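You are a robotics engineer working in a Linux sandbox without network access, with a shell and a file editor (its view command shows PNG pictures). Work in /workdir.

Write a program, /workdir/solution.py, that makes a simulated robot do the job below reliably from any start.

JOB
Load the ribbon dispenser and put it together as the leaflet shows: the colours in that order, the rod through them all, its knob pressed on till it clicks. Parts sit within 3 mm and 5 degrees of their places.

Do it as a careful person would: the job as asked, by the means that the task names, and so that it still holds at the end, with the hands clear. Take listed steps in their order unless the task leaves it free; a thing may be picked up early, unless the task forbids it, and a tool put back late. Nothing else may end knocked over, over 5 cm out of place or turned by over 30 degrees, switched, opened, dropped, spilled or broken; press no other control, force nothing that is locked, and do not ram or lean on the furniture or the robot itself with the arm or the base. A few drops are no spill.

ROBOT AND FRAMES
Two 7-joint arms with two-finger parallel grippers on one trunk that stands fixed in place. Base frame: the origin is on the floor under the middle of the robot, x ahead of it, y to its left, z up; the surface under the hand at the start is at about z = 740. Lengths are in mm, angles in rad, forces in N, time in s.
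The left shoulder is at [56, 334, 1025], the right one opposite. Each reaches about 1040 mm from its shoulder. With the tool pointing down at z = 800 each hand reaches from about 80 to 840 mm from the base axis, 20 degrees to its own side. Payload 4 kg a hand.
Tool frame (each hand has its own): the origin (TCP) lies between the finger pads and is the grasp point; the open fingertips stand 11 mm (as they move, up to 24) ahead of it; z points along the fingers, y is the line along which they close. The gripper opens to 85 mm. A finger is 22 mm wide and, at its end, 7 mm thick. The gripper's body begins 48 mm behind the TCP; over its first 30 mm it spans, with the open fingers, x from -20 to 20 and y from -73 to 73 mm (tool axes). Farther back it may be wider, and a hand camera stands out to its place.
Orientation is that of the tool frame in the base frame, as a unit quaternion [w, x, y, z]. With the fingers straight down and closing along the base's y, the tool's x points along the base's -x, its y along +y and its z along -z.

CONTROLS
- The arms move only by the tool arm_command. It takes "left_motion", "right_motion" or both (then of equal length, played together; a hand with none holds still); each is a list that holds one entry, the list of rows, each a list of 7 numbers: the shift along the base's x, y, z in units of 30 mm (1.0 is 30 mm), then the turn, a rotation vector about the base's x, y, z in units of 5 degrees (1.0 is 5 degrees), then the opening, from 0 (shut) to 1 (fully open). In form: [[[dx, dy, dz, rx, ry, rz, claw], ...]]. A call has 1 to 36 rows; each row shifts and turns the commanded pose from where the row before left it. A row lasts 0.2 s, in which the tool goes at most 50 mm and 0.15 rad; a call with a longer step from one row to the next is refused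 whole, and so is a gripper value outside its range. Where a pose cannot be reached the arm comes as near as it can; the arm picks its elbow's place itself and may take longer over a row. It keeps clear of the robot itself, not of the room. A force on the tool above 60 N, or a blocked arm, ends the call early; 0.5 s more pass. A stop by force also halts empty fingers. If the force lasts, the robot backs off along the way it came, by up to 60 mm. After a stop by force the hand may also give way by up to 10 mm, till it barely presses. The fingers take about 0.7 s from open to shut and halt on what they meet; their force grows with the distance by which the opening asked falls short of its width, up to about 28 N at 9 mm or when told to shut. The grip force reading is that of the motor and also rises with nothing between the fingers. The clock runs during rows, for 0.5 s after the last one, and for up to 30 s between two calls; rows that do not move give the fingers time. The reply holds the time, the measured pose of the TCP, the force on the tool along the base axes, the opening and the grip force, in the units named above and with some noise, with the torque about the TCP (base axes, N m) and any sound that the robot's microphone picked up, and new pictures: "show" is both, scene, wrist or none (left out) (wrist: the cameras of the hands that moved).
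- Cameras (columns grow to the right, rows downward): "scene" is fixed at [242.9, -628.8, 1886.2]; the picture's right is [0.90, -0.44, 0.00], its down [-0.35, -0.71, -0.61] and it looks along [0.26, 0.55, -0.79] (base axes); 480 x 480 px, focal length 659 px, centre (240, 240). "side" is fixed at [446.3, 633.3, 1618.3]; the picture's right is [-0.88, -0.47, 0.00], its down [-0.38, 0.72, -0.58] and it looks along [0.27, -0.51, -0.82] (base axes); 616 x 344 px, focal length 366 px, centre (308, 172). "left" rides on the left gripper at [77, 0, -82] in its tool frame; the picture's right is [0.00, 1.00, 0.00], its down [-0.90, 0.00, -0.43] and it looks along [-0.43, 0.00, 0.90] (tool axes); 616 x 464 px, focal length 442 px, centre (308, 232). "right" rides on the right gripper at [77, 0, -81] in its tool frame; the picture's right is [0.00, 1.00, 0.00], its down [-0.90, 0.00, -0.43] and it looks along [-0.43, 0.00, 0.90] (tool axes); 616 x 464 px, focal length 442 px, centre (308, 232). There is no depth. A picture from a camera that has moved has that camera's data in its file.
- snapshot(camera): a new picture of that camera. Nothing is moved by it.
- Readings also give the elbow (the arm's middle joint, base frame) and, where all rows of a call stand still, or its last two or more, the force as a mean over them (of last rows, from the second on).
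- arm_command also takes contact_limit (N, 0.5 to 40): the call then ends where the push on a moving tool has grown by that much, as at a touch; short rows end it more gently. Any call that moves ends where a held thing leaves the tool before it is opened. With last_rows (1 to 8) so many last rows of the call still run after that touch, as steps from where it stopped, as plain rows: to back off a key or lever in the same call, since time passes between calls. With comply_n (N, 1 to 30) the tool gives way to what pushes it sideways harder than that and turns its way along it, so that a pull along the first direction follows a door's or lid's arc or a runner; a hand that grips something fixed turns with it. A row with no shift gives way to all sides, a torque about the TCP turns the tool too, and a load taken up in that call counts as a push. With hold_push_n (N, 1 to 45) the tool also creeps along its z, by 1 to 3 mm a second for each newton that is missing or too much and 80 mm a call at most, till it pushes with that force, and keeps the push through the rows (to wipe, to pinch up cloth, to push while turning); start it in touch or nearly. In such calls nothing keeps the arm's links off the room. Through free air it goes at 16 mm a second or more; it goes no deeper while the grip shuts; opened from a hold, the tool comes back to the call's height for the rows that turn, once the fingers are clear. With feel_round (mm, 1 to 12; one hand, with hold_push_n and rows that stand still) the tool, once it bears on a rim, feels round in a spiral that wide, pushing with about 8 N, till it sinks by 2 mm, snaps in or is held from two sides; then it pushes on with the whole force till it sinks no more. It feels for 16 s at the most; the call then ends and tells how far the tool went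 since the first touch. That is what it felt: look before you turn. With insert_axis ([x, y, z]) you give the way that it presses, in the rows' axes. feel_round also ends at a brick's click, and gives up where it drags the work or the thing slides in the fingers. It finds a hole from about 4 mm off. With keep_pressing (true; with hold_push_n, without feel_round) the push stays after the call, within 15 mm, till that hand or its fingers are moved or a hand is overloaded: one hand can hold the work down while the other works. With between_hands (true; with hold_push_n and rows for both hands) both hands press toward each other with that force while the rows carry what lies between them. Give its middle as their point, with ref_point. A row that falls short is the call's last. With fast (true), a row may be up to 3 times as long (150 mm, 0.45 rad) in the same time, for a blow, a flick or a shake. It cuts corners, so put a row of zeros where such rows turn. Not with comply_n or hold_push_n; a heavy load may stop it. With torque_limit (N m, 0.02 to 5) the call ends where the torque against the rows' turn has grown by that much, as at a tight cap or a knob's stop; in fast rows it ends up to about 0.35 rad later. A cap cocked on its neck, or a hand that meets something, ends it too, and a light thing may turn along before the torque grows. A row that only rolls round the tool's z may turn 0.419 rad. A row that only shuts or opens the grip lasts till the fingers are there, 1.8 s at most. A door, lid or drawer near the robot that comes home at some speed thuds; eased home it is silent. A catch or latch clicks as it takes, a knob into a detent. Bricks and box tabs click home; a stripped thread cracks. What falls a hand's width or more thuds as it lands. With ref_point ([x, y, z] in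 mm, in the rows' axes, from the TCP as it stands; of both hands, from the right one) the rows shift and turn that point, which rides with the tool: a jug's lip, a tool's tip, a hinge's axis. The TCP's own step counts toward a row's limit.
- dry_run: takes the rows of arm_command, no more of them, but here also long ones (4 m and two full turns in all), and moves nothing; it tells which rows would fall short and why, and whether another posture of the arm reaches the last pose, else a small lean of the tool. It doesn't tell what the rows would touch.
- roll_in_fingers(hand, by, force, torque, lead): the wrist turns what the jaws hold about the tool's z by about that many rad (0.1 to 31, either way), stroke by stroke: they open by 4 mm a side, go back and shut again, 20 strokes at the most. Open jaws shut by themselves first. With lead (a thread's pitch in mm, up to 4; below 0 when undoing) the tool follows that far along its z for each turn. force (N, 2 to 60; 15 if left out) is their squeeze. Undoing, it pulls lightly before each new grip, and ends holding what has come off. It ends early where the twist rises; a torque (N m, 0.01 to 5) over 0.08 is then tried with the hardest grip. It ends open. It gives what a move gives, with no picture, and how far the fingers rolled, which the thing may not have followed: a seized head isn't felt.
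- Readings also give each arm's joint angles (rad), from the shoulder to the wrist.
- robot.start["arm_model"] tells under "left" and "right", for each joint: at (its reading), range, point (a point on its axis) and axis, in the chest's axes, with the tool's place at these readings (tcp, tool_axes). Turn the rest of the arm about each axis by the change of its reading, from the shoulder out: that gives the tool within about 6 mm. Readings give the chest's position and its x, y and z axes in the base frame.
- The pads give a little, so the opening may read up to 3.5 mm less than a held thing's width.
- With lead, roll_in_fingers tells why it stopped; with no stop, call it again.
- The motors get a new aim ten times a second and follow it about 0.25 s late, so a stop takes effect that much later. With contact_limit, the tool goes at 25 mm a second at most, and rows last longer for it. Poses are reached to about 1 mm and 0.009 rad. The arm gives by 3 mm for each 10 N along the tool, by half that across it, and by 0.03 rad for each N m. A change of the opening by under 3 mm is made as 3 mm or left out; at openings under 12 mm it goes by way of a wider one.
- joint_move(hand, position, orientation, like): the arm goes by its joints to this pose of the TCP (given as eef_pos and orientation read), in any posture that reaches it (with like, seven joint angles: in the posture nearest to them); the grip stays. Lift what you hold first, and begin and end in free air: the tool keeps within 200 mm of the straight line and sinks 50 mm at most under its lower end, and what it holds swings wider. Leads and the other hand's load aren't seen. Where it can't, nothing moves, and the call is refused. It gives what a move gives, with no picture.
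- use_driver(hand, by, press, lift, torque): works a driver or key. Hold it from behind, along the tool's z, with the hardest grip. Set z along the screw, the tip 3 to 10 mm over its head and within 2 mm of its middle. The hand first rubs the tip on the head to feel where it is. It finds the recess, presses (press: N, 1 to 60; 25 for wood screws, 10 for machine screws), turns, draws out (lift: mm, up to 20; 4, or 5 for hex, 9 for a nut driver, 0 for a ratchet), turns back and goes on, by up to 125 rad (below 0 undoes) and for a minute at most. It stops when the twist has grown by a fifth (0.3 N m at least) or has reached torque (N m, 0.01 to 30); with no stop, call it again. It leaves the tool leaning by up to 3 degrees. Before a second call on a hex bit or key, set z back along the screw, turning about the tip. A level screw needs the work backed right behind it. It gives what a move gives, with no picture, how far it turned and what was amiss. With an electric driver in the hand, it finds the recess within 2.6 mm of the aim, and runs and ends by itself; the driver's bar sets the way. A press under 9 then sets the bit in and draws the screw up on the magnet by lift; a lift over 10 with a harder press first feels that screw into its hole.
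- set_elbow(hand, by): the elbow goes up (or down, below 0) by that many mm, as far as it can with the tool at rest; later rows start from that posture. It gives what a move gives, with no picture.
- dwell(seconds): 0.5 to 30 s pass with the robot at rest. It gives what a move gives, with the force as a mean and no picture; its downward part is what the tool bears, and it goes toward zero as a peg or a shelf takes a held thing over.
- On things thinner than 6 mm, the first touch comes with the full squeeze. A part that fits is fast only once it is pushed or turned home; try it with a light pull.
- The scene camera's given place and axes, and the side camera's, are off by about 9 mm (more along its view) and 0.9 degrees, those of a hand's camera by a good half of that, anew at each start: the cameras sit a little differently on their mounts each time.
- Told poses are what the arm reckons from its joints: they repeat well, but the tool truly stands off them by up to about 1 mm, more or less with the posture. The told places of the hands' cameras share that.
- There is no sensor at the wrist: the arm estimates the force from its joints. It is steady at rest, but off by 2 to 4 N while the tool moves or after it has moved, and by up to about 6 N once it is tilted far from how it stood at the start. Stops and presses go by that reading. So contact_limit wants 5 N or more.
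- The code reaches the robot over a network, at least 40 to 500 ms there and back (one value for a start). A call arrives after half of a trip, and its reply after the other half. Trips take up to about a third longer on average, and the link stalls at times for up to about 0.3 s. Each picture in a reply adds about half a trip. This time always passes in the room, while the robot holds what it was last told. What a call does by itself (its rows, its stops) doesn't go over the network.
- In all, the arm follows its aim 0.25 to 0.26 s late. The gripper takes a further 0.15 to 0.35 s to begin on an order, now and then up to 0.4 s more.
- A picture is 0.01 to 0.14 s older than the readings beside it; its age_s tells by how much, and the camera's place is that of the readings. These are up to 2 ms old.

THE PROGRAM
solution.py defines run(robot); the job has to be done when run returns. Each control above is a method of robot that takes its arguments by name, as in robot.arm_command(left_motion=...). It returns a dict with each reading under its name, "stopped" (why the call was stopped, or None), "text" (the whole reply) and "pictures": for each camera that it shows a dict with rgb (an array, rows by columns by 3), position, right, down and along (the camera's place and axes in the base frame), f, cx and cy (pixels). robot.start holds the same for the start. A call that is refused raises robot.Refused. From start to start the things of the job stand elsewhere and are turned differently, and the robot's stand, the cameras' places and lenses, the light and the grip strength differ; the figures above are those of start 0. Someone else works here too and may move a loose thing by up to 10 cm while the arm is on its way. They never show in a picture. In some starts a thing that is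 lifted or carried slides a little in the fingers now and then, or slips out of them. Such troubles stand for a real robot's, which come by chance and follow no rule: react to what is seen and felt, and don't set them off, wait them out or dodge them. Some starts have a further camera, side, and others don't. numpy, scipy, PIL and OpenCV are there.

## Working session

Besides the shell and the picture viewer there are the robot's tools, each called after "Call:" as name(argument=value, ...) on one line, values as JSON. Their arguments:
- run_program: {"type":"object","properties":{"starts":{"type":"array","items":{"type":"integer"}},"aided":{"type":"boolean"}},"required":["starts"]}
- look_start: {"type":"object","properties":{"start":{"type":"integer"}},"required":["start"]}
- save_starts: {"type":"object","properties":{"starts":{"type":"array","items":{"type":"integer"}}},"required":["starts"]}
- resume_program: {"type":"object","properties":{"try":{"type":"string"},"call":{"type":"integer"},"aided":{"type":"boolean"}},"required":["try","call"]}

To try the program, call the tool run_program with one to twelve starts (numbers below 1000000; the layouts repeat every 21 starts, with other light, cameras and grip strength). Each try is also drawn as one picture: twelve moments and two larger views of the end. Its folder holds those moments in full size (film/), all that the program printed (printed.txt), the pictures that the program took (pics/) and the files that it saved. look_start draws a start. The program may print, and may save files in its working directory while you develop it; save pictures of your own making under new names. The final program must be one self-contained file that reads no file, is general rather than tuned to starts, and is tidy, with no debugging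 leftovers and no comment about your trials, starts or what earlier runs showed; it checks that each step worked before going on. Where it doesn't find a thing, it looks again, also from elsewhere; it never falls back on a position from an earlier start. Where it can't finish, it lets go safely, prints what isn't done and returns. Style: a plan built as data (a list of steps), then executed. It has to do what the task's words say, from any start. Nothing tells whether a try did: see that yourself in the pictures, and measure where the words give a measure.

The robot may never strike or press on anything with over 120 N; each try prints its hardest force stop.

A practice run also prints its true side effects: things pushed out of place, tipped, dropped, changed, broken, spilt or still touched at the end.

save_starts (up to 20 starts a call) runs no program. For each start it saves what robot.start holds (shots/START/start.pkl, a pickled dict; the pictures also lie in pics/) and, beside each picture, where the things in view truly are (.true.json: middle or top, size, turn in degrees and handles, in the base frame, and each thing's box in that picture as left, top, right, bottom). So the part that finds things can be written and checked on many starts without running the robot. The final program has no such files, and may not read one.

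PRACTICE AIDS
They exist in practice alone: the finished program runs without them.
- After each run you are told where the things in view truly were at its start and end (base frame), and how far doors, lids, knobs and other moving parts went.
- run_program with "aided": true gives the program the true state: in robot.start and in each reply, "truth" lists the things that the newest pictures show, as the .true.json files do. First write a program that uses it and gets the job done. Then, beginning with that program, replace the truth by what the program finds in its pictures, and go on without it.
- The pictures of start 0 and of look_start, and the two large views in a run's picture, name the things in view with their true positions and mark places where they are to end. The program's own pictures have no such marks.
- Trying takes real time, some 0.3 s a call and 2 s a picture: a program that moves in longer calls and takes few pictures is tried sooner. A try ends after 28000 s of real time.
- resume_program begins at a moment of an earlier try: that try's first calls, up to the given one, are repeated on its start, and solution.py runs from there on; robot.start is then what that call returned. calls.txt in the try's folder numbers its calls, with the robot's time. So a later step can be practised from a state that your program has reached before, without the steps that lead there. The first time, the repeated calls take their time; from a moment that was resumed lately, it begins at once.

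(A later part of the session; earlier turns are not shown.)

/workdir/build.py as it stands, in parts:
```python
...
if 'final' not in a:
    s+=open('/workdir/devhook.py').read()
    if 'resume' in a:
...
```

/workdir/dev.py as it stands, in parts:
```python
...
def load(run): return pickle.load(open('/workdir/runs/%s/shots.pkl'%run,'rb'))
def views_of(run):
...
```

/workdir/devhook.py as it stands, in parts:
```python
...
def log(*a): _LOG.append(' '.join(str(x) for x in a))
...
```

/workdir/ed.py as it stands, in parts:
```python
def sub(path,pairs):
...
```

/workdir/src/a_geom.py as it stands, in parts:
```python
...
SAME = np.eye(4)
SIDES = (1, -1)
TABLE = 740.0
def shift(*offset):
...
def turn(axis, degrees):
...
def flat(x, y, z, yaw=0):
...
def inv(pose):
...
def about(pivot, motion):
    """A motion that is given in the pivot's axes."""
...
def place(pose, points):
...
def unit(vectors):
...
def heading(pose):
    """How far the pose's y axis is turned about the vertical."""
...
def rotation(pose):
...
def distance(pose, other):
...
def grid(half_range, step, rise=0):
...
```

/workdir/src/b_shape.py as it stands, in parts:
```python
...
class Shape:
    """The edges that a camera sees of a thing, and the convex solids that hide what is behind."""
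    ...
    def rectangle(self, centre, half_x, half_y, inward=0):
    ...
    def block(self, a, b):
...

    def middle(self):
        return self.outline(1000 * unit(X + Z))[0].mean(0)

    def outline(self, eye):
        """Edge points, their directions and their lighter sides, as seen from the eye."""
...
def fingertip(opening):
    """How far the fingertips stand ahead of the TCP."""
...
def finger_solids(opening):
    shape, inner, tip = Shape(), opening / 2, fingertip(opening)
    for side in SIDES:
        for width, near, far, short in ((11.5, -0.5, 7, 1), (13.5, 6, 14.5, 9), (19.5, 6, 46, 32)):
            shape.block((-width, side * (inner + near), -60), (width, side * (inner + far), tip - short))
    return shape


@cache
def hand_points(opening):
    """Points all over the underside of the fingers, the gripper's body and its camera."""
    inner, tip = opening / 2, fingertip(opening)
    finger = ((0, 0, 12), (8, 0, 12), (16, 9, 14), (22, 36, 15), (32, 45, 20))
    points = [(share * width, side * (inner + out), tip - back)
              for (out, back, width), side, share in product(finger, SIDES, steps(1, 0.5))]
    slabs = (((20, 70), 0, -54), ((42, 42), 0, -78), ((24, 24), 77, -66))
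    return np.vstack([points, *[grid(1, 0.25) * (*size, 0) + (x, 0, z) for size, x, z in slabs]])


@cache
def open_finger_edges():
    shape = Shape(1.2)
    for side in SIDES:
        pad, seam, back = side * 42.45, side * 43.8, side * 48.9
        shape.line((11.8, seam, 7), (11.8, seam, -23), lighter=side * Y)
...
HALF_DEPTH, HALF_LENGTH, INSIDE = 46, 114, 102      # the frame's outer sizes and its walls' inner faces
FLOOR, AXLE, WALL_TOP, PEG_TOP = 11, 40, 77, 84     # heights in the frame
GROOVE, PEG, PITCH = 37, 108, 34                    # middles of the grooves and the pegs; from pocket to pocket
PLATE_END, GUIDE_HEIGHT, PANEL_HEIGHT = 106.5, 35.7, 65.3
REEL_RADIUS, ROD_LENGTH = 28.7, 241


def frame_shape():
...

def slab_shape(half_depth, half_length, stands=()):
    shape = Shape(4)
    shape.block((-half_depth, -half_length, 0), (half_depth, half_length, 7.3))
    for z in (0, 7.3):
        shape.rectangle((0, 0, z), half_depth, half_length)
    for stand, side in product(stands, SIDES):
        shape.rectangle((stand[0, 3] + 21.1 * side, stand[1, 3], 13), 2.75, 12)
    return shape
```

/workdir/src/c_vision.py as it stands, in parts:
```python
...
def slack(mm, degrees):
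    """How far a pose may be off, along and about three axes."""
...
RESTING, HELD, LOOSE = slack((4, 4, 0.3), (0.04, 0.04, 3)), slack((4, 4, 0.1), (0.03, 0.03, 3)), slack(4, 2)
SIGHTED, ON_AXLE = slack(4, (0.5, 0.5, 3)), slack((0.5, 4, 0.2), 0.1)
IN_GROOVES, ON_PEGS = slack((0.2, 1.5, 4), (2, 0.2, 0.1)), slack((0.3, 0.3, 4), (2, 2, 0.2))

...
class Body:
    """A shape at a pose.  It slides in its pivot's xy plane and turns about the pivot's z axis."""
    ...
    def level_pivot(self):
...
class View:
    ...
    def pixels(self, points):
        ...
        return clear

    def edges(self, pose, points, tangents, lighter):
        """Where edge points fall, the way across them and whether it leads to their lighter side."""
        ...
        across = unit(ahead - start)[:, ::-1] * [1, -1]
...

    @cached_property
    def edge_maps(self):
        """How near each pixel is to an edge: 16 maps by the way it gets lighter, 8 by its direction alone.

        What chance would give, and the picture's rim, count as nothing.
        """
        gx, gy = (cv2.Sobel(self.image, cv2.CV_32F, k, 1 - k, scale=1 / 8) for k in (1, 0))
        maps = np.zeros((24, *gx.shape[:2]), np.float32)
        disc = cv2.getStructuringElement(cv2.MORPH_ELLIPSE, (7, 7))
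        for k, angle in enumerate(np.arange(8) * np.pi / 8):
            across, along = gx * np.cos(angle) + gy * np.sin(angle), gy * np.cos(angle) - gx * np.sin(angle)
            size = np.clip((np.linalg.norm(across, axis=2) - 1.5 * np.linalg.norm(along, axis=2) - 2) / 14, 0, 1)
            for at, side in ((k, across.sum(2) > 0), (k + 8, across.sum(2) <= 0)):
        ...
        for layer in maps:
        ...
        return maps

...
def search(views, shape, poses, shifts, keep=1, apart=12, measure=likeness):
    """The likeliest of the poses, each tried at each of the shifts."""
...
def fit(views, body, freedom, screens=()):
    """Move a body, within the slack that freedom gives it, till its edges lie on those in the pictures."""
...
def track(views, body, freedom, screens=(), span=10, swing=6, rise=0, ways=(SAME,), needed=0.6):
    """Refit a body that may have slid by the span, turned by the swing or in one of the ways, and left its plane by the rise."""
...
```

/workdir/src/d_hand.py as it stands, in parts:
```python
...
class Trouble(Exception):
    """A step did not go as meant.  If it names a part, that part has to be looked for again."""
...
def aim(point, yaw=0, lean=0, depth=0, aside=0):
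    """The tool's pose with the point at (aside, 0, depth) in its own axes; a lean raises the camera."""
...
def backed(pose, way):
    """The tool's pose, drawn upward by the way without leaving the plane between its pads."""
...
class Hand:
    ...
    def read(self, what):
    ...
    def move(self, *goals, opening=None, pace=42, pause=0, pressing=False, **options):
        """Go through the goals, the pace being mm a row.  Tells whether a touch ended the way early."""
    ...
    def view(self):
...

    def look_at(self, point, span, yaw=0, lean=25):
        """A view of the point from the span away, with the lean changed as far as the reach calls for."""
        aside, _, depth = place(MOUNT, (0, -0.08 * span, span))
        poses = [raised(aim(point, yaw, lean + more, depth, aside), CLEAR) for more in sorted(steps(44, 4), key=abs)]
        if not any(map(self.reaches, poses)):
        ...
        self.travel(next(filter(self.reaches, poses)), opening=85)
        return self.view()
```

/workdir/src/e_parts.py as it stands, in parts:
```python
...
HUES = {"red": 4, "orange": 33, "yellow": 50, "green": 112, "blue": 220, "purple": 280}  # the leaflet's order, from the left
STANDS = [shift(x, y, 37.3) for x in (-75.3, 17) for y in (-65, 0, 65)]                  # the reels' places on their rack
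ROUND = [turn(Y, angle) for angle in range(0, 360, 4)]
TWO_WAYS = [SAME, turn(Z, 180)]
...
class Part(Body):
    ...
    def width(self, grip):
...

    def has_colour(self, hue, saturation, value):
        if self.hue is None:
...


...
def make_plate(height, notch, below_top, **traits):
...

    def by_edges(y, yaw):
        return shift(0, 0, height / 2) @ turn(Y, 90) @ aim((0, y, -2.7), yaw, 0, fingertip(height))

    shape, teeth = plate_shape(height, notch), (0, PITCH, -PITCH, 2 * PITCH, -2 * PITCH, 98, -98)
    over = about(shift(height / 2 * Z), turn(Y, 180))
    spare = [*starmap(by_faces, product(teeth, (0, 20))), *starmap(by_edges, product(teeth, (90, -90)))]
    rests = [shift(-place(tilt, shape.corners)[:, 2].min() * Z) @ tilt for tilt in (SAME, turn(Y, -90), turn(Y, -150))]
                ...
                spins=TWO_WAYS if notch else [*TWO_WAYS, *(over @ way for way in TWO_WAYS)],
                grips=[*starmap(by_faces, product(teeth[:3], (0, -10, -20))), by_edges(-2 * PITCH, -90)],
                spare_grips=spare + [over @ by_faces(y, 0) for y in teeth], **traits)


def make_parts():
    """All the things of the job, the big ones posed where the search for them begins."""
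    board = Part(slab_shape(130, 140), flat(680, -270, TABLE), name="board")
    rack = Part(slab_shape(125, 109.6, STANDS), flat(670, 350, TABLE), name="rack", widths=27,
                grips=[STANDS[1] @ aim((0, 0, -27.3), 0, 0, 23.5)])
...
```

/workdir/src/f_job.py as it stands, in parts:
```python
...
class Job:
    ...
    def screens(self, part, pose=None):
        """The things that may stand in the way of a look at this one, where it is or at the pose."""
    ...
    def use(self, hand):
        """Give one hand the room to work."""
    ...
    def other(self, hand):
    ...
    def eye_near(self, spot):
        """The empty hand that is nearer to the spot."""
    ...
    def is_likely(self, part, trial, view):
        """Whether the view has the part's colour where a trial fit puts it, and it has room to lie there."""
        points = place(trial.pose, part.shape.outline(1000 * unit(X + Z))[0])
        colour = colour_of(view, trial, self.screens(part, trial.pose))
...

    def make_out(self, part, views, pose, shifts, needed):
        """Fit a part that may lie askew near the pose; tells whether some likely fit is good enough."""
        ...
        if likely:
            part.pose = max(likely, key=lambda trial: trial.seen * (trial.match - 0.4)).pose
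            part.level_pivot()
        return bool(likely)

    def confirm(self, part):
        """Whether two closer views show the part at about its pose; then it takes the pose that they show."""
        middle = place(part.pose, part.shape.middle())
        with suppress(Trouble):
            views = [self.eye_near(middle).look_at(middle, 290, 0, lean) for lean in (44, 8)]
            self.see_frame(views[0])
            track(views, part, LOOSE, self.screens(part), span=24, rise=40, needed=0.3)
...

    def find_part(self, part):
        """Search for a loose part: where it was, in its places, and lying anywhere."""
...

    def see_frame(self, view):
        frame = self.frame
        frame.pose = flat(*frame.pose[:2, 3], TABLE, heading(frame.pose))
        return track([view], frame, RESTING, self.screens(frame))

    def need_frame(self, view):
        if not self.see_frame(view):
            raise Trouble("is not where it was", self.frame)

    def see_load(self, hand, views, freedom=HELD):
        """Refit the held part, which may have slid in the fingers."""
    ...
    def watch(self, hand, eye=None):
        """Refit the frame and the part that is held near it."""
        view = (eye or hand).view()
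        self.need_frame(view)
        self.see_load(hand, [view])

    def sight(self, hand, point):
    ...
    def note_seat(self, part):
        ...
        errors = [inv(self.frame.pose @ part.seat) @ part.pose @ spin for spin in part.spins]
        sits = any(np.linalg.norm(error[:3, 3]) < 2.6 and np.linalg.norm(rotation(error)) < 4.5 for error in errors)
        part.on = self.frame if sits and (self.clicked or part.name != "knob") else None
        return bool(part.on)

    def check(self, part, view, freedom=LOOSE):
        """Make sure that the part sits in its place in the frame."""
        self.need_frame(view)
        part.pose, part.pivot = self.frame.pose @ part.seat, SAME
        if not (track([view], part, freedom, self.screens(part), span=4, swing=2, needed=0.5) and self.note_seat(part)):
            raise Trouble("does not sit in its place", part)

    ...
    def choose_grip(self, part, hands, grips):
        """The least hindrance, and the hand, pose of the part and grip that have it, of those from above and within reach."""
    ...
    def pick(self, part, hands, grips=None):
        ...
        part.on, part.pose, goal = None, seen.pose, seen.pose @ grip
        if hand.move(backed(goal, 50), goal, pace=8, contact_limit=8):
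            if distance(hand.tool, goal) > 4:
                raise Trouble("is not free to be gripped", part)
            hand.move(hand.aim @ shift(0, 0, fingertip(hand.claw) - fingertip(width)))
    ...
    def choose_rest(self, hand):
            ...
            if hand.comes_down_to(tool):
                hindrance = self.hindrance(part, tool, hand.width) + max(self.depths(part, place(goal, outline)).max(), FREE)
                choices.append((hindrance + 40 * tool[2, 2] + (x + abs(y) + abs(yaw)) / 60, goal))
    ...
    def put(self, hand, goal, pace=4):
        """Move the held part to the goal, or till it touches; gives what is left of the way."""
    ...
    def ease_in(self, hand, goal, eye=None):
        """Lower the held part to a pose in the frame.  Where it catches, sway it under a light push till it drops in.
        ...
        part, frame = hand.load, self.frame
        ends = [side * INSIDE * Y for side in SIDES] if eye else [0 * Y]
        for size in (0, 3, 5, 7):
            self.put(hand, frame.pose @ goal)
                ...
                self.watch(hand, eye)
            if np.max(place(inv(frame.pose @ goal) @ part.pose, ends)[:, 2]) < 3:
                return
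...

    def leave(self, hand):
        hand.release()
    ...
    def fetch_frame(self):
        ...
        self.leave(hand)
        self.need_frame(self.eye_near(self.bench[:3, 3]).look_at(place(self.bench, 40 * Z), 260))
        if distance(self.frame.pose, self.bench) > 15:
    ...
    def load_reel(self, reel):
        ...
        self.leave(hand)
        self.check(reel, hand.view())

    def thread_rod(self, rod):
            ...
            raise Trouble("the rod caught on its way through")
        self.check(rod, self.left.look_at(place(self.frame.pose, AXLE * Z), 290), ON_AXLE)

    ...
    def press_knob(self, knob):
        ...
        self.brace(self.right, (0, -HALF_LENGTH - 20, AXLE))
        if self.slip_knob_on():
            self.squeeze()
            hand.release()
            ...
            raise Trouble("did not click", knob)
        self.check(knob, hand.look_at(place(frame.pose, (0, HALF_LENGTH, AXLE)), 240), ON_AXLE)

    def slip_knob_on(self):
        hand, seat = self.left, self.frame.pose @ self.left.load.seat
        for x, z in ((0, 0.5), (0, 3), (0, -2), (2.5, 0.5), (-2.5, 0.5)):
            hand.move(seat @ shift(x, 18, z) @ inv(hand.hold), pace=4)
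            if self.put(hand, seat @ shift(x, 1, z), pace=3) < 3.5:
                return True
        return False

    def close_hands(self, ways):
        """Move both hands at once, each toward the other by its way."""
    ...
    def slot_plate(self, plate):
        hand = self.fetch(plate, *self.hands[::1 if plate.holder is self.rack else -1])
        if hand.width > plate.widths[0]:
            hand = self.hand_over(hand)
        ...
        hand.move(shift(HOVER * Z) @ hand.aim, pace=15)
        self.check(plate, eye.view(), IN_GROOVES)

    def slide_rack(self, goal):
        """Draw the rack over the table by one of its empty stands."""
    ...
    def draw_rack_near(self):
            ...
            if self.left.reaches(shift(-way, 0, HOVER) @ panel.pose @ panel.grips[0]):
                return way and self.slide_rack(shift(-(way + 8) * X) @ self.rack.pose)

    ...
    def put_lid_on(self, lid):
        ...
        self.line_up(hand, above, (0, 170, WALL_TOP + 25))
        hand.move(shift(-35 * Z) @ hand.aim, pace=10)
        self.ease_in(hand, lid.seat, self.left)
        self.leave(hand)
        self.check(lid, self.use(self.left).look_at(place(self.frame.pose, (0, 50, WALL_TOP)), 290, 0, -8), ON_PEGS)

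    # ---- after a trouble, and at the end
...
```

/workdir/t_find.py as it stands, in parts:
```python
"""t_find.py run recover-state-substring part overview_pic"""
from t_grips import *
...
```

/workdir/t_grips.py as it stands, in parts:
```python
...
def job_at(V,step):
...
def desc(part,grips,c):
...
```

View /workdir/v/a.png

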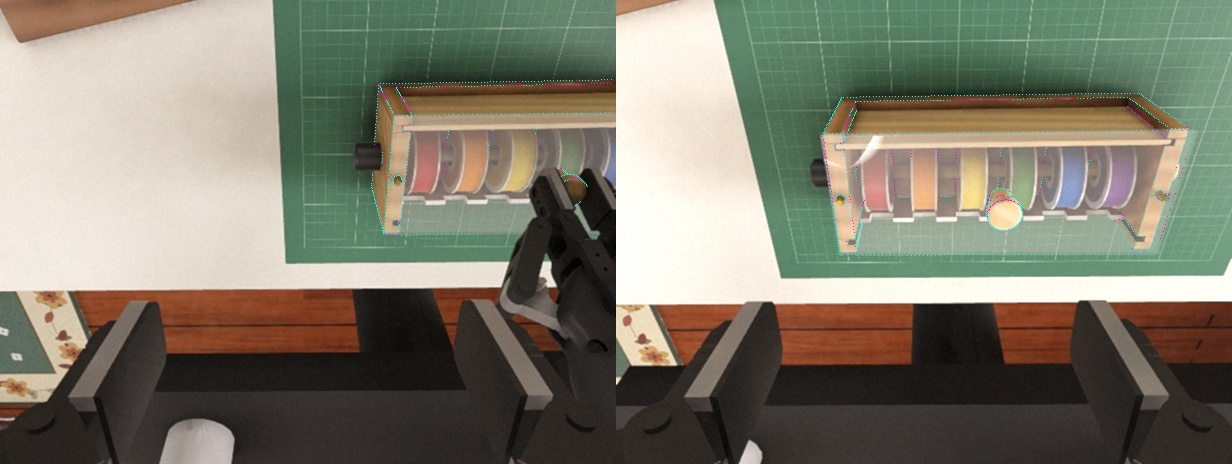

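```bash
cd /workdir && python - <<'E'
import glob,re
for d in sorted(glob.glob('runs/02[89]*')+glob.glob('runs/03*')):
    L=open(d+'/log.txt').read().split('\n'); i=[k for k,l in enumerate(L) if l.startswith('== put the lid')]
    if not i: continue
    out=[]; fr=None
    for l in L[i[-1]:]:
        m=re.match(r'  fit (p\d+) (.*?) (OK|FAIL) m([\d.]+) n(\d+) \[(.*?)\]',l)
        if m and m[3]=='OK':
            v=[float(x) for x in m[6].split()]
            if m[2]=='frame': fr=v
            elif fr and v[2]>800: out.append('m%s %+.1f %+.1f z%.1f r%.1f,%.1f,%.1f'%(m[4][1:],v[0]-fr[0],v[1]-fr[1],v[2]-fr[2]-77,v[3],v[4],v[5]-fr[5]))
        if ' r n20 ' in l or ' r n3' in l[:22] and 'n3 ' not in l: out.append('SWAY')
        m=re.search(r" r n\d+ d.*F \[(.*?)\] T \[(.*?)\].*limit': 7",l)
        if m: out.append('Fz%s Tx%s'%(m[1].split(',')[2],m[2].split(',')[0]))
    print(d[5:],' | '.join(out))
E
```

```text
028_start14 m.84 +0.3 +0.0 z20.6 r0.2,2.6,-0.1 | m.85 -0.6 +0.4 z21.4 r0.1,-1.0,0.1 | Fz 2.8 Tx-0.27 | m.95 -0.8 +0.5 z0.9 r-0.1,-0.1,0.0 | m.92 -2.2 +0.1 z-2.0 r1.0,1.1,-0.7 | m.76 -1.2 +0.5 z0.9 r-0.0,-1.1,-0.0
028_start15 m.83 -0.8 +1.2 z20.6 r-0.4,-0.6,0.3 | Fz 2.6 Tx0.02 | m.93 +0.5 +0.8 z1.7 r0.0,-0.3,-0.3 | m.92 -0.4 +0.3 z-0.1 r-0.2,0.5,-0.2
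028_start16 m.96 +1.2 +1.2 z20.5 r-0.1,0.6,-0.1 | Fz 1.1 Tx0.07 | m.92 +0.7 +0.5 z1.4 r-0.2,0.7,0.0 | m.90 -0.3 +0.1 z-1.0 r0.3,1.2,-0.0
028_start17 m.87 +0.2 +0.7 z20.0 r-0.2,1.8,0.0 | m.85 +0.8 -0.3 z19.2 r0.0,1.1,0.0 | Fz 1.1 Tx-0.19 | m.93 -0.6 -0.2 z1.5 r0.1,-0.3,-0.2 | m.84 -0.2 -0.1 z2.1 r-0.1,-0.6,0.0
028_start18 m.80 -1.8 +0.8 z20.7 r-0.1,-0.8,0.2 | Fz 3.1 Tx-0.42 | m.92 -0.4 +0.1 z0.1 r-0.0,1.0,0.0 | m.93 -0.6 +0.2 z-0.1 r0.1,1.0,-0.1
028_start19 m.93 -1.7 +0.1 z20.9 r0.0,0.7,0.3 | Fz 2.9 Tx0.13 | m.93 +0.1 +0.1 z1.7 r-0.1,0.2,0.1 | m.83 -0.3 +0.4 z0.4 r0.0,0.8,-0.0
028_start20 m.92 +0.7 +1.3 z19.4 r0.1,-0.2,-0.1 | Fz 1.4 Tx0.32 | m.88 +0.4 +0.3 z-0.9 r0.0,1.2,0.1 | m.85 -0.1 +0.1 z-1.6 r0.3,1.4,-0.0
028_start9 m.77 -9.7 -11.3 z0.0 r0.2,-1.0,0.2 | m.69 -11.5 -10.9 z1.0 r0.3,5.5,0.0 | m.65 -10.3 -9.7 z9.2 r0.2,15.6,0.1 | Fz -0.9 Tx0.26 | m.60 -0.9 -0.1 z0.0 r0.0,3.8,0.0 | m.65 -0.1 +0.3 z-0.1 r0.8,4.0,0.0
029_start22 m.84 -0.5 +0.3 z56.1 r-0.2,0.2,0.3 | Fz -1.7 Tx0.01 | m.86 +0.3 +0.5 z1.9 r-0.0,0.0,0.2 | m.97 -0.4 +0.0 z-0.2 r-0.1,0.5,0.3
030_start1 m.73 +0.5 +0.8 z53.7 r0.1,0.6,-0.4 | Fz -0.4 Tx-0.09 | m.81 -1.0 +0.0 z-1.2 r0.3,1.1,-0.4 | m.82 -0.4 +0.2 z-0.5 r-0.3,1.1,0.0
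030_start4 m.77 -0.4 +0.9 z55.0 r0.3,-0.1,0.5 | Fz 4.8 Tx-0.02 | m.68 -2.8 +0.1 z3.1 r-0.6,1.8,-2.5 | Fz 2.7 Tx0.23 | SWAY | Fz 3.5 Tx0.37 | m.73 -1.5 -1.1 z-0.7 r0.5,1.9,-0.8 | m.73 -0.3 -0.9 z-0.1 r-0.1,1.0,0.3
030_start5 m.65 -1.0 +2.1 z56.8 r-0.7,0.7,0.1 | Fz -1.6 Tx-0.17 | m.89 -1.4 +0.3 z0.3 r-0.1,0.4,-0.0 | m.88 -0.9 +0.2 z0.0 r-0.2,1.0,0.1
030_start6 m.97 -0.7 +0.2 z56.1 r0.2,0.0,0.1 | Fz -0.9 Tx-0.26 | m.85 +0.3 +0.3 z0.4 r0.2,0.1,-0.0 | m.94 -0.2 -0.1 z-0.6 r-0.1,0.5,-0.0
031_start10 m.93 +0.8 -0.3 z55.9 r-0.2,0.8,0.0 | Fz 1.9 Tx0.12 | m.88 +0.7 -0.0 z1.2 r0.0,0.2,-0.1 | m.93 +0.2 -0.3 z-0.5 r-0.2,0.6,0.0
031_start12 m.67 -2.3 +0.4 z55.6 r-0.5,2.2,1.5 | m.67 -0.4 -0.4 z55.1 r-0.0,0.3,0.3 | Fz 6.7 Tx-0.33 | m.90 +1.4 +0.4 z2.8 r-0.3,0.0,-0.1 | Fz 9.3 Tx-0.31 | SWAY | Fz 10.7 Tx0.15 | m.91 +1.2 +0.7 z2.7 r-0.0,0.0,-0.2 | m.81 +0.3 +0.0 z1.5 r-1.4,1.4,0.4
031_start13 m.86 -1.3 +0.2 z55.0 r0.1,-0.1,-0.2 | Fz -1.2 Tx-0.1 | m.89 -0.1 +0.7 z-0.1 r0.1,0.6,-0.0 | m.91 -0.4 +0.8 z0.1 r0.0,0.5,-0.2
031_start9 m.67 +1.0 +1.6 z57.3 r0.2,0.1,0.2 | Fz 2.3 Tx-0.23 | m.87 -0.4 -0.6 z-1.4 r0.2,0.9,0.0 | m.90 -0.1 -0.6 z-0.5 r-0.1,0.8,0.2
```

```bash
cd /workdir && python - <<'E'
import cv2,numpy as np
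r='runs/031_start12/'
ims=[cv2.imread(r+'f%03d.jpg'%n) for n in (83,84,80)]
a=np.hstack([cv2.resize(ims[0][40:300,300:616],None,fx=2,fy=2,interpolation=cv2.INTER_CUBIC),cv2.resize(ims[1][60:320,300:616],None,fx=2,fy=2,interpolation=cv2.INTER_CUBIC)])
cv2.imwrite('v/a.png',a)
E
```

```text
(no output)
```

View /workdir/v/a.png

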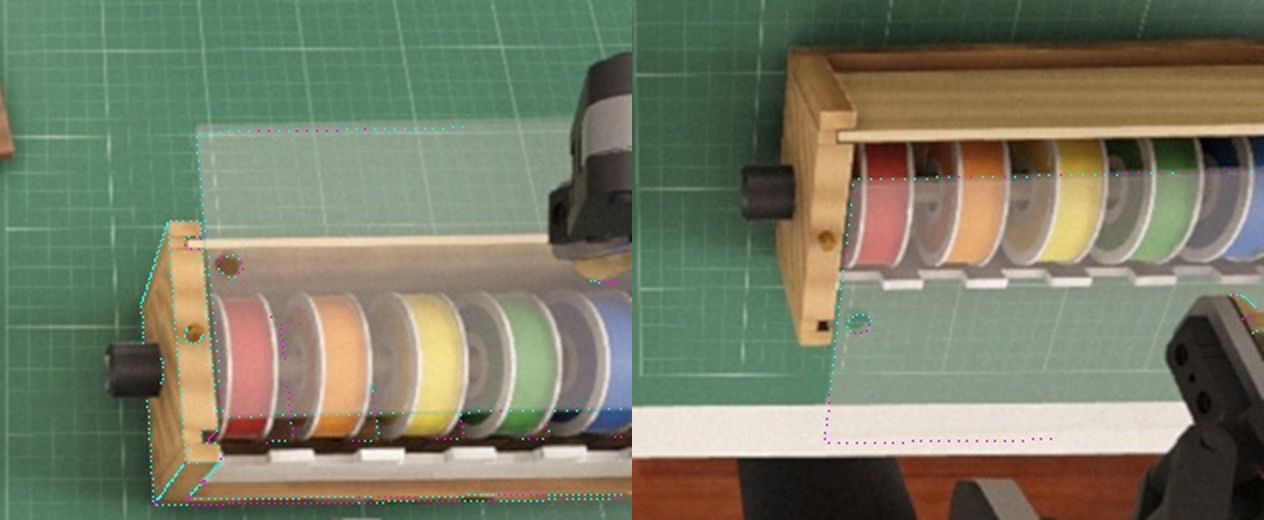

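```bash
cd /workdir && ./C 031_start8 211 254 150 | grep -v "n1 d\[0. 0. 0.\].*o 8[45]" | grep -v "fit.*frame"; ./C 031_start11 196 204 150 | grep -v '^ c'; python montage.py v/a.png 3 0.7 runs/031_start8/f047.jpg runs/031_start8/f049.jpg runs/031_start8/f053.jpg runs/031_start11/f043.jpg runs/031_start11/f044.jpg runs/031_start12/f051.jpg
```

```text
 c212 t512 r n1 d[0. 0. 0.] @ [650.5, 1.8, 891.5] F [-0.1, -1.5, 1.9] o 0.0 
 c213 t516 r n13 d[-220.8 -350.9 128.8] r[-45. -0.2 -0.1] @ [429.1, -349.2, 1020.1] F [-0.1, 0.0, 0.6] o 0.0 
 c214 t518 l n11 d[86.5 -347.2 34.1] r[0. -25. 0.] @ [515.9, 2.8, 1053.6] F [1.4, 1.1, -0.3] o 85.3 
 out p46 guide OK m0.98 n365 mid [601. 6. 751.] z-row [1. -0.09 -0.03] yaw -91
 c216 t550 l n6 d[-28.4 3.2 -147.4] r[-0. -19.1 -0.] @ [487.6, 5.9, 906.4] F [1.0, -0.8, -1.5] o 85.3 
 c218 t553 l n8 d[113.6 0. 37.1] r[-0. 36. 0.] @ [601.0, 6.4, 943.6] F [-1.1, -1.2, -0.2] o 85.3 
 fit p48 guide OK m0.93 n737 [600.93 -12.89 752.05 -75.26 -68.1 -64.43]
 out p48 guide OK m0.93 n737 mid [601. 6. 751.] z-row [0.99 -0.09 -0.08] yaw -91
== slot in the guide (call 219, t553)
 c220 t569 l n5 d[1.2 6.5 -103.5] r[-4.6 12.9 -1.3] @ [602.7, 12.6, 840.5] F [-1.2, -0.6, 0.7] o 52.4 
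 fit p49 guide OK m0.73 n231 [600.38 -11.85 751.67 -75.8 -68.45 -64.15]
 c222 t573 l n10 d[-0.1 -5.2 -70.5] r[-0. -0. -0.1] @ [602.2, 7.4, 770.1] F [-0.4, 0.0, 0.5] o 52.4 {'cl': 8} 
 c223 t575 l n1 d[0. 0. 0.] @ [603.4, 7.7, 773.4] F [-0.1, 1.1, 5.1] o 0.0 
 c224 t577 l n1 d[0. 0. 0.] @ [603.3, 7.8, 773.6] F [-0.6, 0.5, -1.2] o 52.4 
!! TROUBLE the guide is not between the fingers
== recover slot in the guide#224
 c225 t578 l n3 d[0. 0. 100.4] @ [602.2, 7.6, 871.0] F [-1.2, 0.1, -0.8] o 52.4 
 c226 t579 r n1 d[0. 0. 0.] @ [429.4, -349.2, 1019.9] F [0.0, -0.6, 1.7] o 0.0 
 c227 t582 l n12 d[-172.4 342.5 150.] r[4.7 -4.9 1.1] @ [430.5, 349.6, 1019.9] F [-0.1, 0.6, 0.3] o 52.4 
 c228 t586 r n11 d[105.3 338.2 34.1] r[0. -25. 0.] @ [535.3, -10.2, 1054.7] F [-0.3, -0.9, 1.9] o 85.3 
 out p50 guide OK m0.87 n426 mid [600. -11. 765.] z-row [0.99 -0.15 -0.01] yaw -90
 c230 t618 r n6 d[-47.1 0.1 -132.8] r[0. -19. 0.] @ [487.7, -11.3, 921.1] F [-2.3, 0.1, 2.3] o 85.3 
 c232 t621 r n8 d[112.6 -0.5 36.] r[-0. 36.2 -0.] @ [600.2, -11.4, 957.5] F [0.1, -0.5, 1.3] o 85.3 
 fit p52 guide OK m0.89 n741 [602.72 -30.37 751.55 -73.23 -67.94 -64.8]
 out p52 guide OK m0.89 n741 mid [603. -11. 751.] z-row [1. -0.08 -0.05] yaw -90
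== slot in the guide (call 233, t621)
 c234 t636 r n12 d[-170.3 -338.2 62.3] r[-0. 8. 0.] @ [430.0, -350.1, 1019.6] F [-0.5, -1.9, 0.0] o 85.3 
 c235 t640 l n13 d[174.2 -357.9 -179.6] r[-2.9 4.6 -0.] @ [604.4, -7.4, 842.4] F [-1.1, -0.5, 0.4] o 52.4 
 fit p53 guide OK m0.76 n232 [602.04 -31.25 751.27 -73.46 -68.04 -64.46]
 c237 t644 l n10 d[-1. -4.1 -71.8] r[-0. -0. 0.1] @ [603.6, -11.6, 770.6] F [-2.4, -0.4, 0.7] o 52.4 {'cl': 8} 
 c238 t645 l n1 d[0. 0. 0.] @ [603.4, -11.7, 770.3] F [-1.5, -0.2, 0.3] o 0.0 
 c239 t647 l n1 d[0. 0. 0.] @ [603.4, -11.7, 770.3] F [-1.3, -0.2, 0.4] o 51.6 
!! TROUBLE the guide is not between the fingers
== recover slot in the guide#239
 c240 t649 l n3 d[0. 0. 100.2] @ [603.7, -11.9, 869.9] F [-0.1, 0.4, 0.1] o 51.6 
 c242 t653 l n13 d[-173.5 362.4 150.] r[2.9 -4.6 -0.1] @ [428.9, 350.4, 1019.0] F [0.0, 0.5, 0.6] o 51.6 
 c243 t656 r n11 d[106.7 318.7 34.1] r[-0. -25. -0.] @ [537.8, -30.8, 1053.9] F [-0.9, -1.0, 1.5] o 85.3 
 out p54 guide OK m0.98 n366 mid [605. -23. 743.] z-row [1. -0.02 -0.02] yaw -89
 c245 t688 r n6 d[-44.5 8.7 -154.8] r[-0. -19. -0.] @ [493.2, -22.0, 898.9] F [-0.1, 0.0, 1.3] o 85.3 
 c247 t691 r n8 d[112.9 0. 36.7] r[-0. 36. 0.] @ [606.1, -22.6, 935.6] F [-1.4, -0.4, 1.7] o 85.3 
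 fit p56 guide OK m0.93 n740 [605.63 -41.5 746.59 -72.02 -71.25 -65.33]
 out p56 guide OK m0.91 n737 mid [605. -22. 746.] z-row [1. -0.03 -0.07] yaw -89
== slot in the guide (call 248, t691)
 c249 t705 r n5 d[68.5 6.4 -102.9] r[-4.3 9.9 0.8] @ [675.1, -15.9, 834.7] F [-0.3, 1.1, 3.3] o 52.4 
 fit p57 guide OK m0.77 n248 [604.74 -41.26 747.13 -72.44 -71.44 -65.07]
 c251 t709 r n10 d[-0.4 -4.7 -71.4] r[0. -0. -0.1] @ [673.4, -19.9, 763.3] F [-2.9, 0.3, 4.3] o 52.4 {'cl': 8} 
 c252 t710 r n1 d[0. 0. 0.] @ [676.0, -19.2, 768.0] F [-1.2, -1.0, 9.2] o 0.0 
 c253 t713 r n1 d[0. 0. 0.] @ [675.8, -19.0, 768.2] F [-0.6, 0.5, 2.0] o 51.6 
!! TROUBLE the guide is not between the fingers
== recover slot in the guide#253
 c254 t714 l n1 d[0. 0. 0.] @ [429.2, 349.9, 1018.9] F [0.1, 0.4, -1.0] o 51.6 
 out p42 guide OK m0.90 n367 mid [757. -244. 765.] z-row [1. -0.04 -0.01] yaw -17
 fit p44 frame FAIL m0.00 n0 [500.59 -0.76 740. 0. 0. -0.08]
 fit p44 guide OK m0.79 n728 [776.19 -249.75 766.98 -15.32 -80.91 -11.51]
 out p44 guide OK m0.94 n729 mid [757. -244. 768.] z-row [0.95 -0.07 0.31] yaw -17
== slot in the guide (call 203, t502)
!! TROUBLE the guide cannot be gripped where it lies
== recover slot in the guide#203
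```

View /workdir/v/a.png

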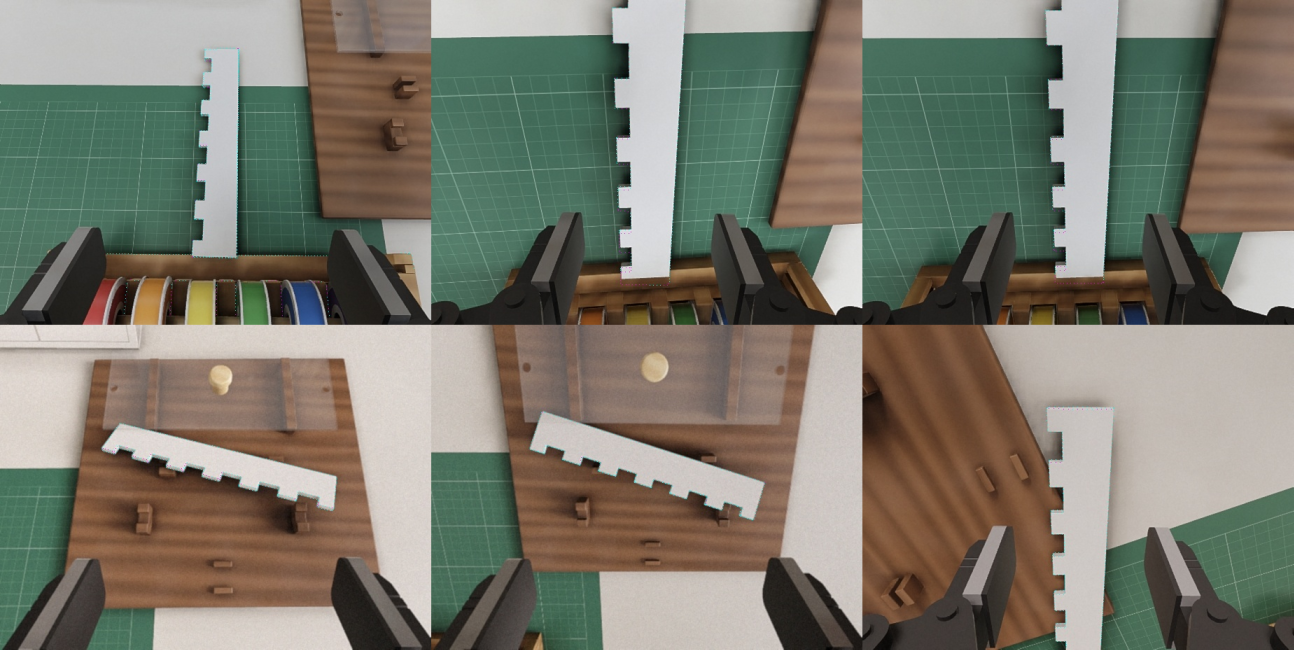

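```bash
cd /workdir && cat > t6.py <<'E'
from t_grips import *
V=views_of('031_start12'); job=job_at(V,'put the lid'); 
V=views_of('031_start11'); job=job_at(V,'#195'); B=job.board.pose
blocks=[((-66,s*62,7),(-43,s*74,28)) for s in SIDES]+[((-14,s*54,7),(4,s*74,19)) for s in SIDES]+[((35,s*52,7),(120,s*60,20)) for s in SIDES]+[((-117,-10,7),(-94,10,13))]
ims=[]
for n in (43,44):
    v=V[n]; b=Body(job.board.shape,B); fit([v],b,RESTING); im=cv2.resize(v.image[...,::-1].astype(np.uint8),None,fx=2,fy=2,interpolation=cv2.INTER_CUBIC); im=cv2.convertScaleAbs(im,alpha=1.5)
    for a,c in blocks:
        for z,col in ((a[2],(255,0,0)),(c[2],(0,255,255))):
            p=v.pixels(place(b.pose,[(a[0],a[1],z),(c[0],a[1],z),(c[0],c[1],z),(a[0],c[1],z)]))*2+0.5
            cv2.polylines(im,[p.round().astype(np.int32)],True,col,1)
    ims.append(im[100:780,260:1060])
cv2.imwrite('v/a.png',np.hstack(ims))
E
python t6.py
```

```text
(no output)
```

View /workdir/v/a.png

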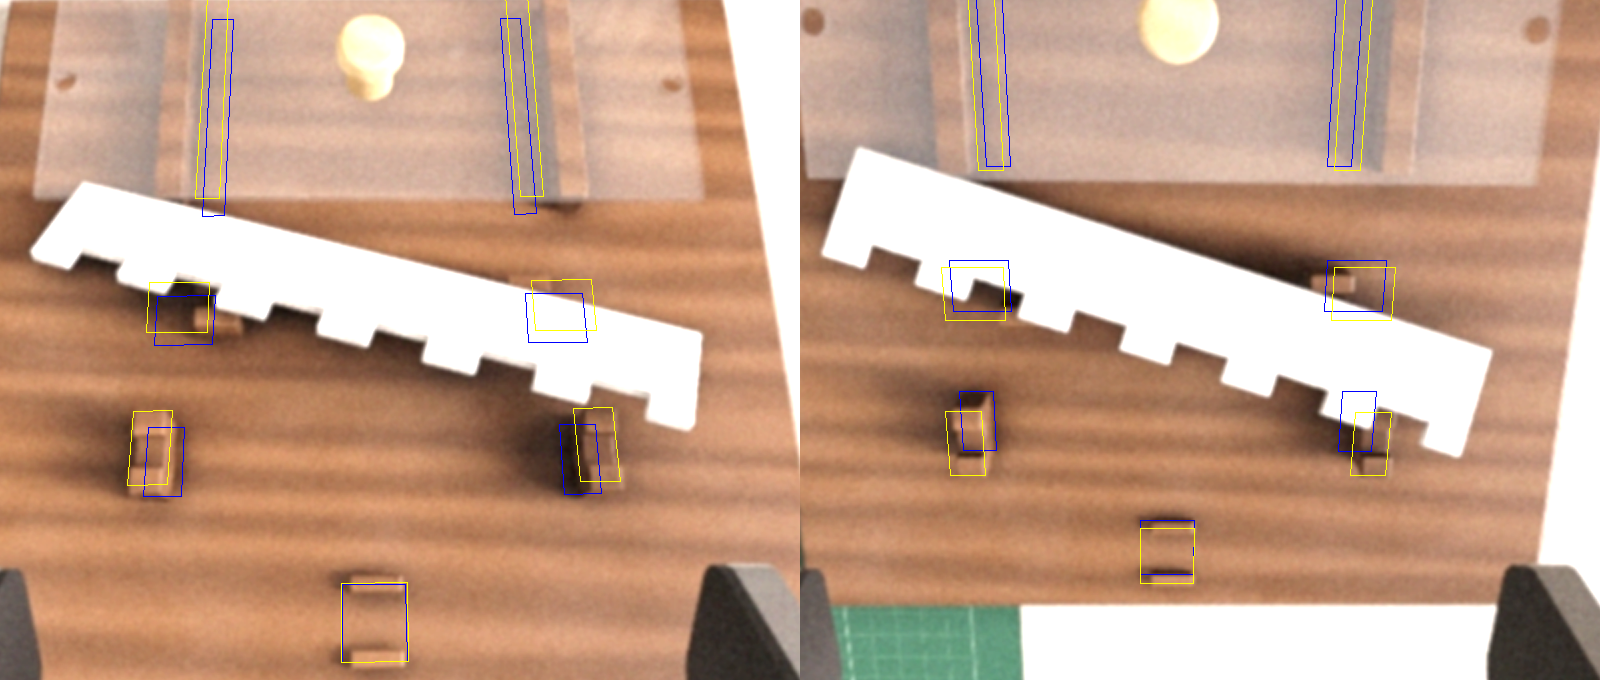

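```bash
cd /workdir && python - <<'E'
from ed import *
sub('src/b_shape.py',[
("""    def middle(self):
        return self.outline(1000 * unit(X + Z))[0].mean(0)
""","""    @cached_property
    def points(self):
        return self.outline(1000 * unit(X + Z))[0]

    @cached_property
    def middle(self):
        return self.points.mean(0)

    @cached_property
    def ends(self):
        return np.outer([self.points[:, 1].min(), self.points[:, 1].max()], Y)
"""),
("def slab_shape(half_depth, half_length, stands=()):\n    shape = Shape(4)\n","def slab_shape(half_depth, half_length):\n    shape = Shape(4)\n"),
("""    for stand, side in product(stands, SIDES):
        shape.rectangle((stand[0, 3] + 21.1 * side, stand[1, 3], 13), 2.75, 12)
    return shape
""","""    return shape


def board_shape():
    \"\"\"With the holders of the rod and the guide, and the room under the lid.\"\"\"
    shape = slab_shape(130, 140)
    shape.block((33, -113, 0), (122, 113, 19.5))
    for side in SIDES:
        shape.block((-66, 62 * side, 0), (-43, 74 * side, 24))
        shape.block((-13, 45 * side, 0), (3, 59 * side, 17))
    return shape


def rack_shape():
    shape = slab_shape(125, 109.6)
    for stand, side in product(STANDS, SIDES):
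        shape.rectangle((stand[0, 3] + 21.1 * side, stand[1, 3], 13), 2.75, 12)
    return shape
"""),
("REEL_RADIUS, ROD_LENGTH = 28.7, 241\n","REEL_RADIUS, ROD_LENGTH = 28.7, 241\nSTANDS = [shift(x, y, 37.3) for x in (-75.3, 17) for y in (-65, 0, 65)]     # the reels' places on their rack\n")])
import re
for f in ('src/c_vision.py','src/f_job.py','devhook.py','t_find.py'):
    s=open(f).read().replace('.middle()','.middle').replace('.shape.outline(1000 * unit(X + Z))[0]','.shape.points'); open(f,'w').write(s)
sub('src/e_parts.py',[
("STANDS = [shift(x, y, 37.3) for x in (-75.3, 17) for y in (-65, 0, 65)]                  # the reels' places on their rack\n",""),
("slab_shape(130, 140)","board_shape()"),("slab_shape(125, 109.6, STANDS)","rack_shape()"),
("    def has_colour(self",'''    def is_edge_grip(self, grip):
        return self.width(grip) > np.ravel(self.widths)[0]

    def has_colour(self'''),
('''    def by_edges(y, yaw):
        return shift(0, 0, height / 2) @ turn(Y, 90) @ aim((0, y, -2.7), yaw, 0, fingertip(height))
''','''    def by_edges(roll, y, yaw):
        return shift(0, 0, height / 2) @ turn(Y, 90 + roll) @ aim((0, y, -2.7 - height * abs(roll) / 115), yaw, 0, fingertip(height))
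'''),
("*starmap(by_edges, product(teeth, (90, -90)))]","*starmap(by_edges, product((0, 15, -15), teeth, (90, -90)))]"),
("by_edges(-2 * PITCH, -90)","by_edges(0, -2 * PITCH, -90)"),
])
sub('src/f_job.py',[
("        outline = part.shape.points\n",""),("place(goal, outline)","place(goal, part.shape.points)"),
('''            part.pose = max(likely, key=lambda trial: trial.seen * (trial.match - 0.4)).pose
            part.level_pivot()
''','''            part.pose = max(likely, key=lambda trial: trial.seen * (trial.match - 0.4)).pose
            across, _, up = part.pose[2, :3]
            if abs(up) < 0.14 * abs(across):    # the pictures tell little of a slight roll
                part.pose = part.pose @ about(shift(part.shape.middle), turn(Y, -np.degrees(np.arctan(up / across))))
            part.level_pivot()
'''),
('''        sits = any(np.linalg.norm(error[:3, 3]) < 2.6 and np.linalg.norm(rotation(error)) < 4.5 for error in errors)
''','''        sits = any(np.linalg.norm(place(error - SAME, part.shape.ends), axis=1).max() < 2.8
                   and np.linalg.norm(rotation(error)) < 4.5 for error in errors)
'''),
('''    def check(self, part, view, freedom=LOOSE):
        """Make sure that the part sits in its place in the frame."""
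        self.need_frame(view)
        part.pose, part.pivot = self.frame.pose @ part.seat, SAME
        if not (track([view], part,''','''    def check(self, part, views, freedom=LOOSE):
        """Make sure that the part sits in its place in the frame."""
        self.need_frame(views)
        part.pose, part.pivot = self.frame.pose @ part.seat, SAME
        if not (track(views, part,'''),
('''    def need_frame(self, view):
        if not self.see_frame(view):
            raise Trouble("is not where it was", self.frame)
''','''    def need_frame(self, views):
        if not self.see_frame(views):
            raise Trouble("is not where it was", self.frame)
'''),
('''    def see_frame(self, view):
        frame = self.frame
        frame.pose = flat(*frame.pose[:2, 3], TABLE, heading(frame.pose))
        return track([view], frame, RESTING, self.screens(frame))
''','''    def see_frame(self, views):
        """Refit the frame on the table.  Two views also tell its height as that camera has it."""
        frame = self.frame
        frame.pose = flat(*frame.pose[:2, 3], TABLE, heading(frame.pose))
        found = track(views[:1], frame, RESTING, self.screens(frame))
        if found and views[1:]:
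            fit(views, frame, slack(4, 0.01), self.screens(frame))
        return found
'''),
("self.see_frame(views[0])","self.see_frame(views)"),
('''        view = (eye or hand).view()
        self.need_frame(view)
        self.see_load(hand, [view])
''','''        views = [(eye or hand).view()]
        self.need_frame(views)
        self.see_load(hand, views)
'''),
('''        frame = self.frame
        views = [self.other(hand).look_at(place(frame.pose, point), 280, 0, lean) for lean in (44, -8)]
        self.need_frame(views[0])
        fit(views, frame, slack(4, 0.01), self.screens(frame))
''','''        views = self.other(hand).look_twice(place(self.frame.pose, point))
        self.need_frame(views)
'''),
("[self.eye_near(middle).look_at(middle, 290, 0, lean) for lean in (44, 8)]","self.eye_near(middle).look_twice(middle, (44, 8))"),
("self.need_frame(self.eye_near(self.bench[:3, 3]).look_at(place(self.bench, 40 * Z), 260))","self.need_frame([self.eye_near(self.bench[:3, 3]).look_at(place(self.bench, 40 * Z), 260)])"),
("self.check(reel, hand.view())","self.check(reel, [hand.view()])"),
("self.check(rod, self.left.look_at(place(self.frame.pose, AXLE * Z), 290), ON_AXLE)","self.check(rod, [self.left.look_at(place(self.frame.pose, AXLE * Z), 290)], ON_AXLE)"),
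("self.check(knob, hand.look_at(place(frame.pose, (0, HALF_LENGTH, AXLE)), 240), ON_AXLE)","self.check(knob, [hand.look_at(place(frame.pose, (0, HALF_LENGTH, AXLE)), 240)], ON_AXLE)"),
("self.check(plate, eye.view(), IN_GROOVES)","self.check(plate, [eye.view()], IN_GROOVES)"),
('''        hand.move(shift(-35 * Z) @ hand.aim, pace=10)
        self.ease_in(hand, lid.seat, self.left)
        self.leave(hand)
        self.check(lid, self.use(self.left).look_at(place(self.frame.pose, (0, 50, WALL_TOP)), 290, 0, -8), ON_PEGS)
''','''        swings = [about(shift(PEG * Y), turn(Z, angle)) for angle in (0, 0.7, -0.7, 1.4, -1.4)]
        offsets = [*swings, *[shift(2.2 * way) @ swing for swing, way in product(swings[:3], (X, -X, Y, -Y))]]
        if not self.feel_in(hand, shift(-1.5 * Z) @ lid.seat, 13 * Z, offsets):
            hand.move(shift(30 * Z) @ hand.aim, pace=8)
            raise Trouble("did not find the pegs", lid)
        self.leave(hand)
        self.check(lid, self.use(self.left).look_twice(place(self.frame.pose, (0, 30, WALL_TOP)), (-8, 44)), SIGHTED)
'''),
("        if self.slip_knob_on():\n","        offsets = [shift(x, 0, z) for x, z in ((0, 0.5), (0, 3), (0, -2), (2.5, 0.5), (-2.5, 0.5))]\n        if self.feel_in(hand, shift(Y) @ knob.seat, 17 * Y, offsets):\n"),
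('''    def slip_knob_on(self):
        hand, seat = self.left, self.frame.pose @ self.left.load.seat
        for x, z in ((0, 0.5), (0, 3), (0, -2), (2.5, 0.5), (-2.5, 0.5)):
            hand.move(seat @ shift(x, 18, z) @ inv(hand.hold), pace=4)
            if self.put(hand, seat @ shift(x, 1, z), pace=3) < 3.5:
                return True
        return False

''',''),
("    def leave(self, hand):",'''    def feel_in(self, hand, goal, run_up, offsets):
        """Bring the held part to a pose in the frame, with one offset after the other; tells whether it got there."""
        for offset in offsets:
            pose = self.frame.pose @ goal @ offset
            hand.move(pose @ shift(run_up) @ inv(hand.hold), pace=6)
            if self.put(hand, pose, pace=3) < 3.5:
                return True
        return False

    def leave(self, hand):'''),
("        ends = [side * INSIDE * Y for side in SIDES] if eye else [0 * Y]\n",""),("@ part.pose, ends)[:, 2]) < 3","@ part.pose, part.shape.ends)[:, 2]) < 3"),
('''        if hand.move(backed(goal, 50), goal, pace=8, contact_limit=8):
            if distance(hand.tool, goal) > 4:
''','''        plunge = shift(0, 0, 9 * part.is_edge_grip(grip))
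        if hand.move(backed(goal, 50), goal @ plunge, pace=8, contact_limit=8):
            if (inv(goal) @ hand.tool)[2, 3] < -4:
'''),
("        if hand.width > plate.widths[0]:","        if hand.width > plate.widths[0]:"),
("return way and self.slide_rack(shift(-(way + 8) * X) @ self.rack.pose)","return way and self.slide_rack(shift(-(way + 40) * X) @ self.rack.pose)"),
])
sub('src/c_vision.py',[("IN_GROOVES, ON_PEGS = slack((0.2, 1.5, 4), (2, 0.2, 0.1)), slack((0.3, 0.3, 4), (2, 2, 0.2))","IN_GROOVES = slack((0.2, 1.5, 4), (2, 0.2, 0.1))")])
sub('src/d_hand.py',[('''        return self.view()

''','''        return self.view()

    def look_twice(self, point, leans=(44, -8)):
        return [self.look_at(point, 285, lean) for lean in leans]

'''),("def look_at(self, point, span, yaw=0, lean=25):","def look_at(self, point, span, lean=25):"),("aim(point, yaw, lean + more, depth, aside)","aim(point, 0, lean + more, depth, aside)")])
E
python t_grips.py 031_start9 031_start12 028_start17 | sed 's/ (0.0s)//g'; cat > t6.py <<'E'
from t_grips import *
for run,st,pics,name in (('031_start11','#195',(43,44),'guide'),('031_start8','#210',(47,48),'guide'),('030_start0','#222',(47,48),'guide'),('031_start12','#220',(49,50),'guide')):
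    V=views_of(run); job=job_at(V,st); p=job.parts[name]; p.on=None; pose=V[pics[1]].drawn[name]
    if run=='030_start0':
        job.overviews=lambda part:[((490,-20),V[46])]; job.confirm=lambda part:True; job.find_part(p); pose=p.pose
    print(job.make_out(p,[V[n] for n in pics],pose,grid(7,2.3,7),0.6),p.pose[2,:3],desc(p,p.grips,job.choose_grip(p,job.hands,p.grips)),desc(p,p.spare_grips,job.choose_grip(p,job.hands,p.spare_grips)))
E
python t6.py
```

```text
031_start9 frame 2.0 l g0 | red re 2.0 l g0 | orange 2.0 l g0 | yellow 2.0 l g0 | green  2.0 l g0 | blue r 2.0 l g0 | purple 2.0 l g0 | rod 2.0 r g0 | knob 2.0 r g0 | knob 2.0 l g0 | guide 2.0 r g0 | rack 2.0 l g0 | panel 2.0 l g0 | lid 2.0 r g0
031_start12 frame 2.0 l g0 | red re 2.0 l g0 | orange 2.0 l g0 | yellow 2.0 l g0 | green  2.0 l g0 | blue r 2.0 l g0 | purple 2.0 l g0 | rod 2.0 r g0 | knob 2.0 r g0 | knob 2.0 l g0 | guide 2.0 r g0 | rack 2.0 l g0 | panel 2.0 l g0 | lid 2.0 r g2
028_start17 frame 2.0 l g0 | red re 2.0 l g0 | orange 2.0 l g0 | yellow 2.0 l g0 | green  2.0 l g0 | blue r 2.0 l g0 | purple 2.0 l g0 | rod 2.0 r g0 | knob 2.0 r g0 | knob 2.0 l g0 | guide 2.0 r g0 | rack 2.0 l g0 | panel 2.0 l g0 | lid 2.0 r g2
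True [ 0.95 -0.07  0.3 ] none 2.0 r g48
True [ 1.   -0.08  0.  ] none 2.0 l g14
True [ 0.92 -0.39 -0.  ] 2.0 l g9 2.0 l g14
True [ 1. -0.  0.] 2.0 r g9 2.0 r g14
```

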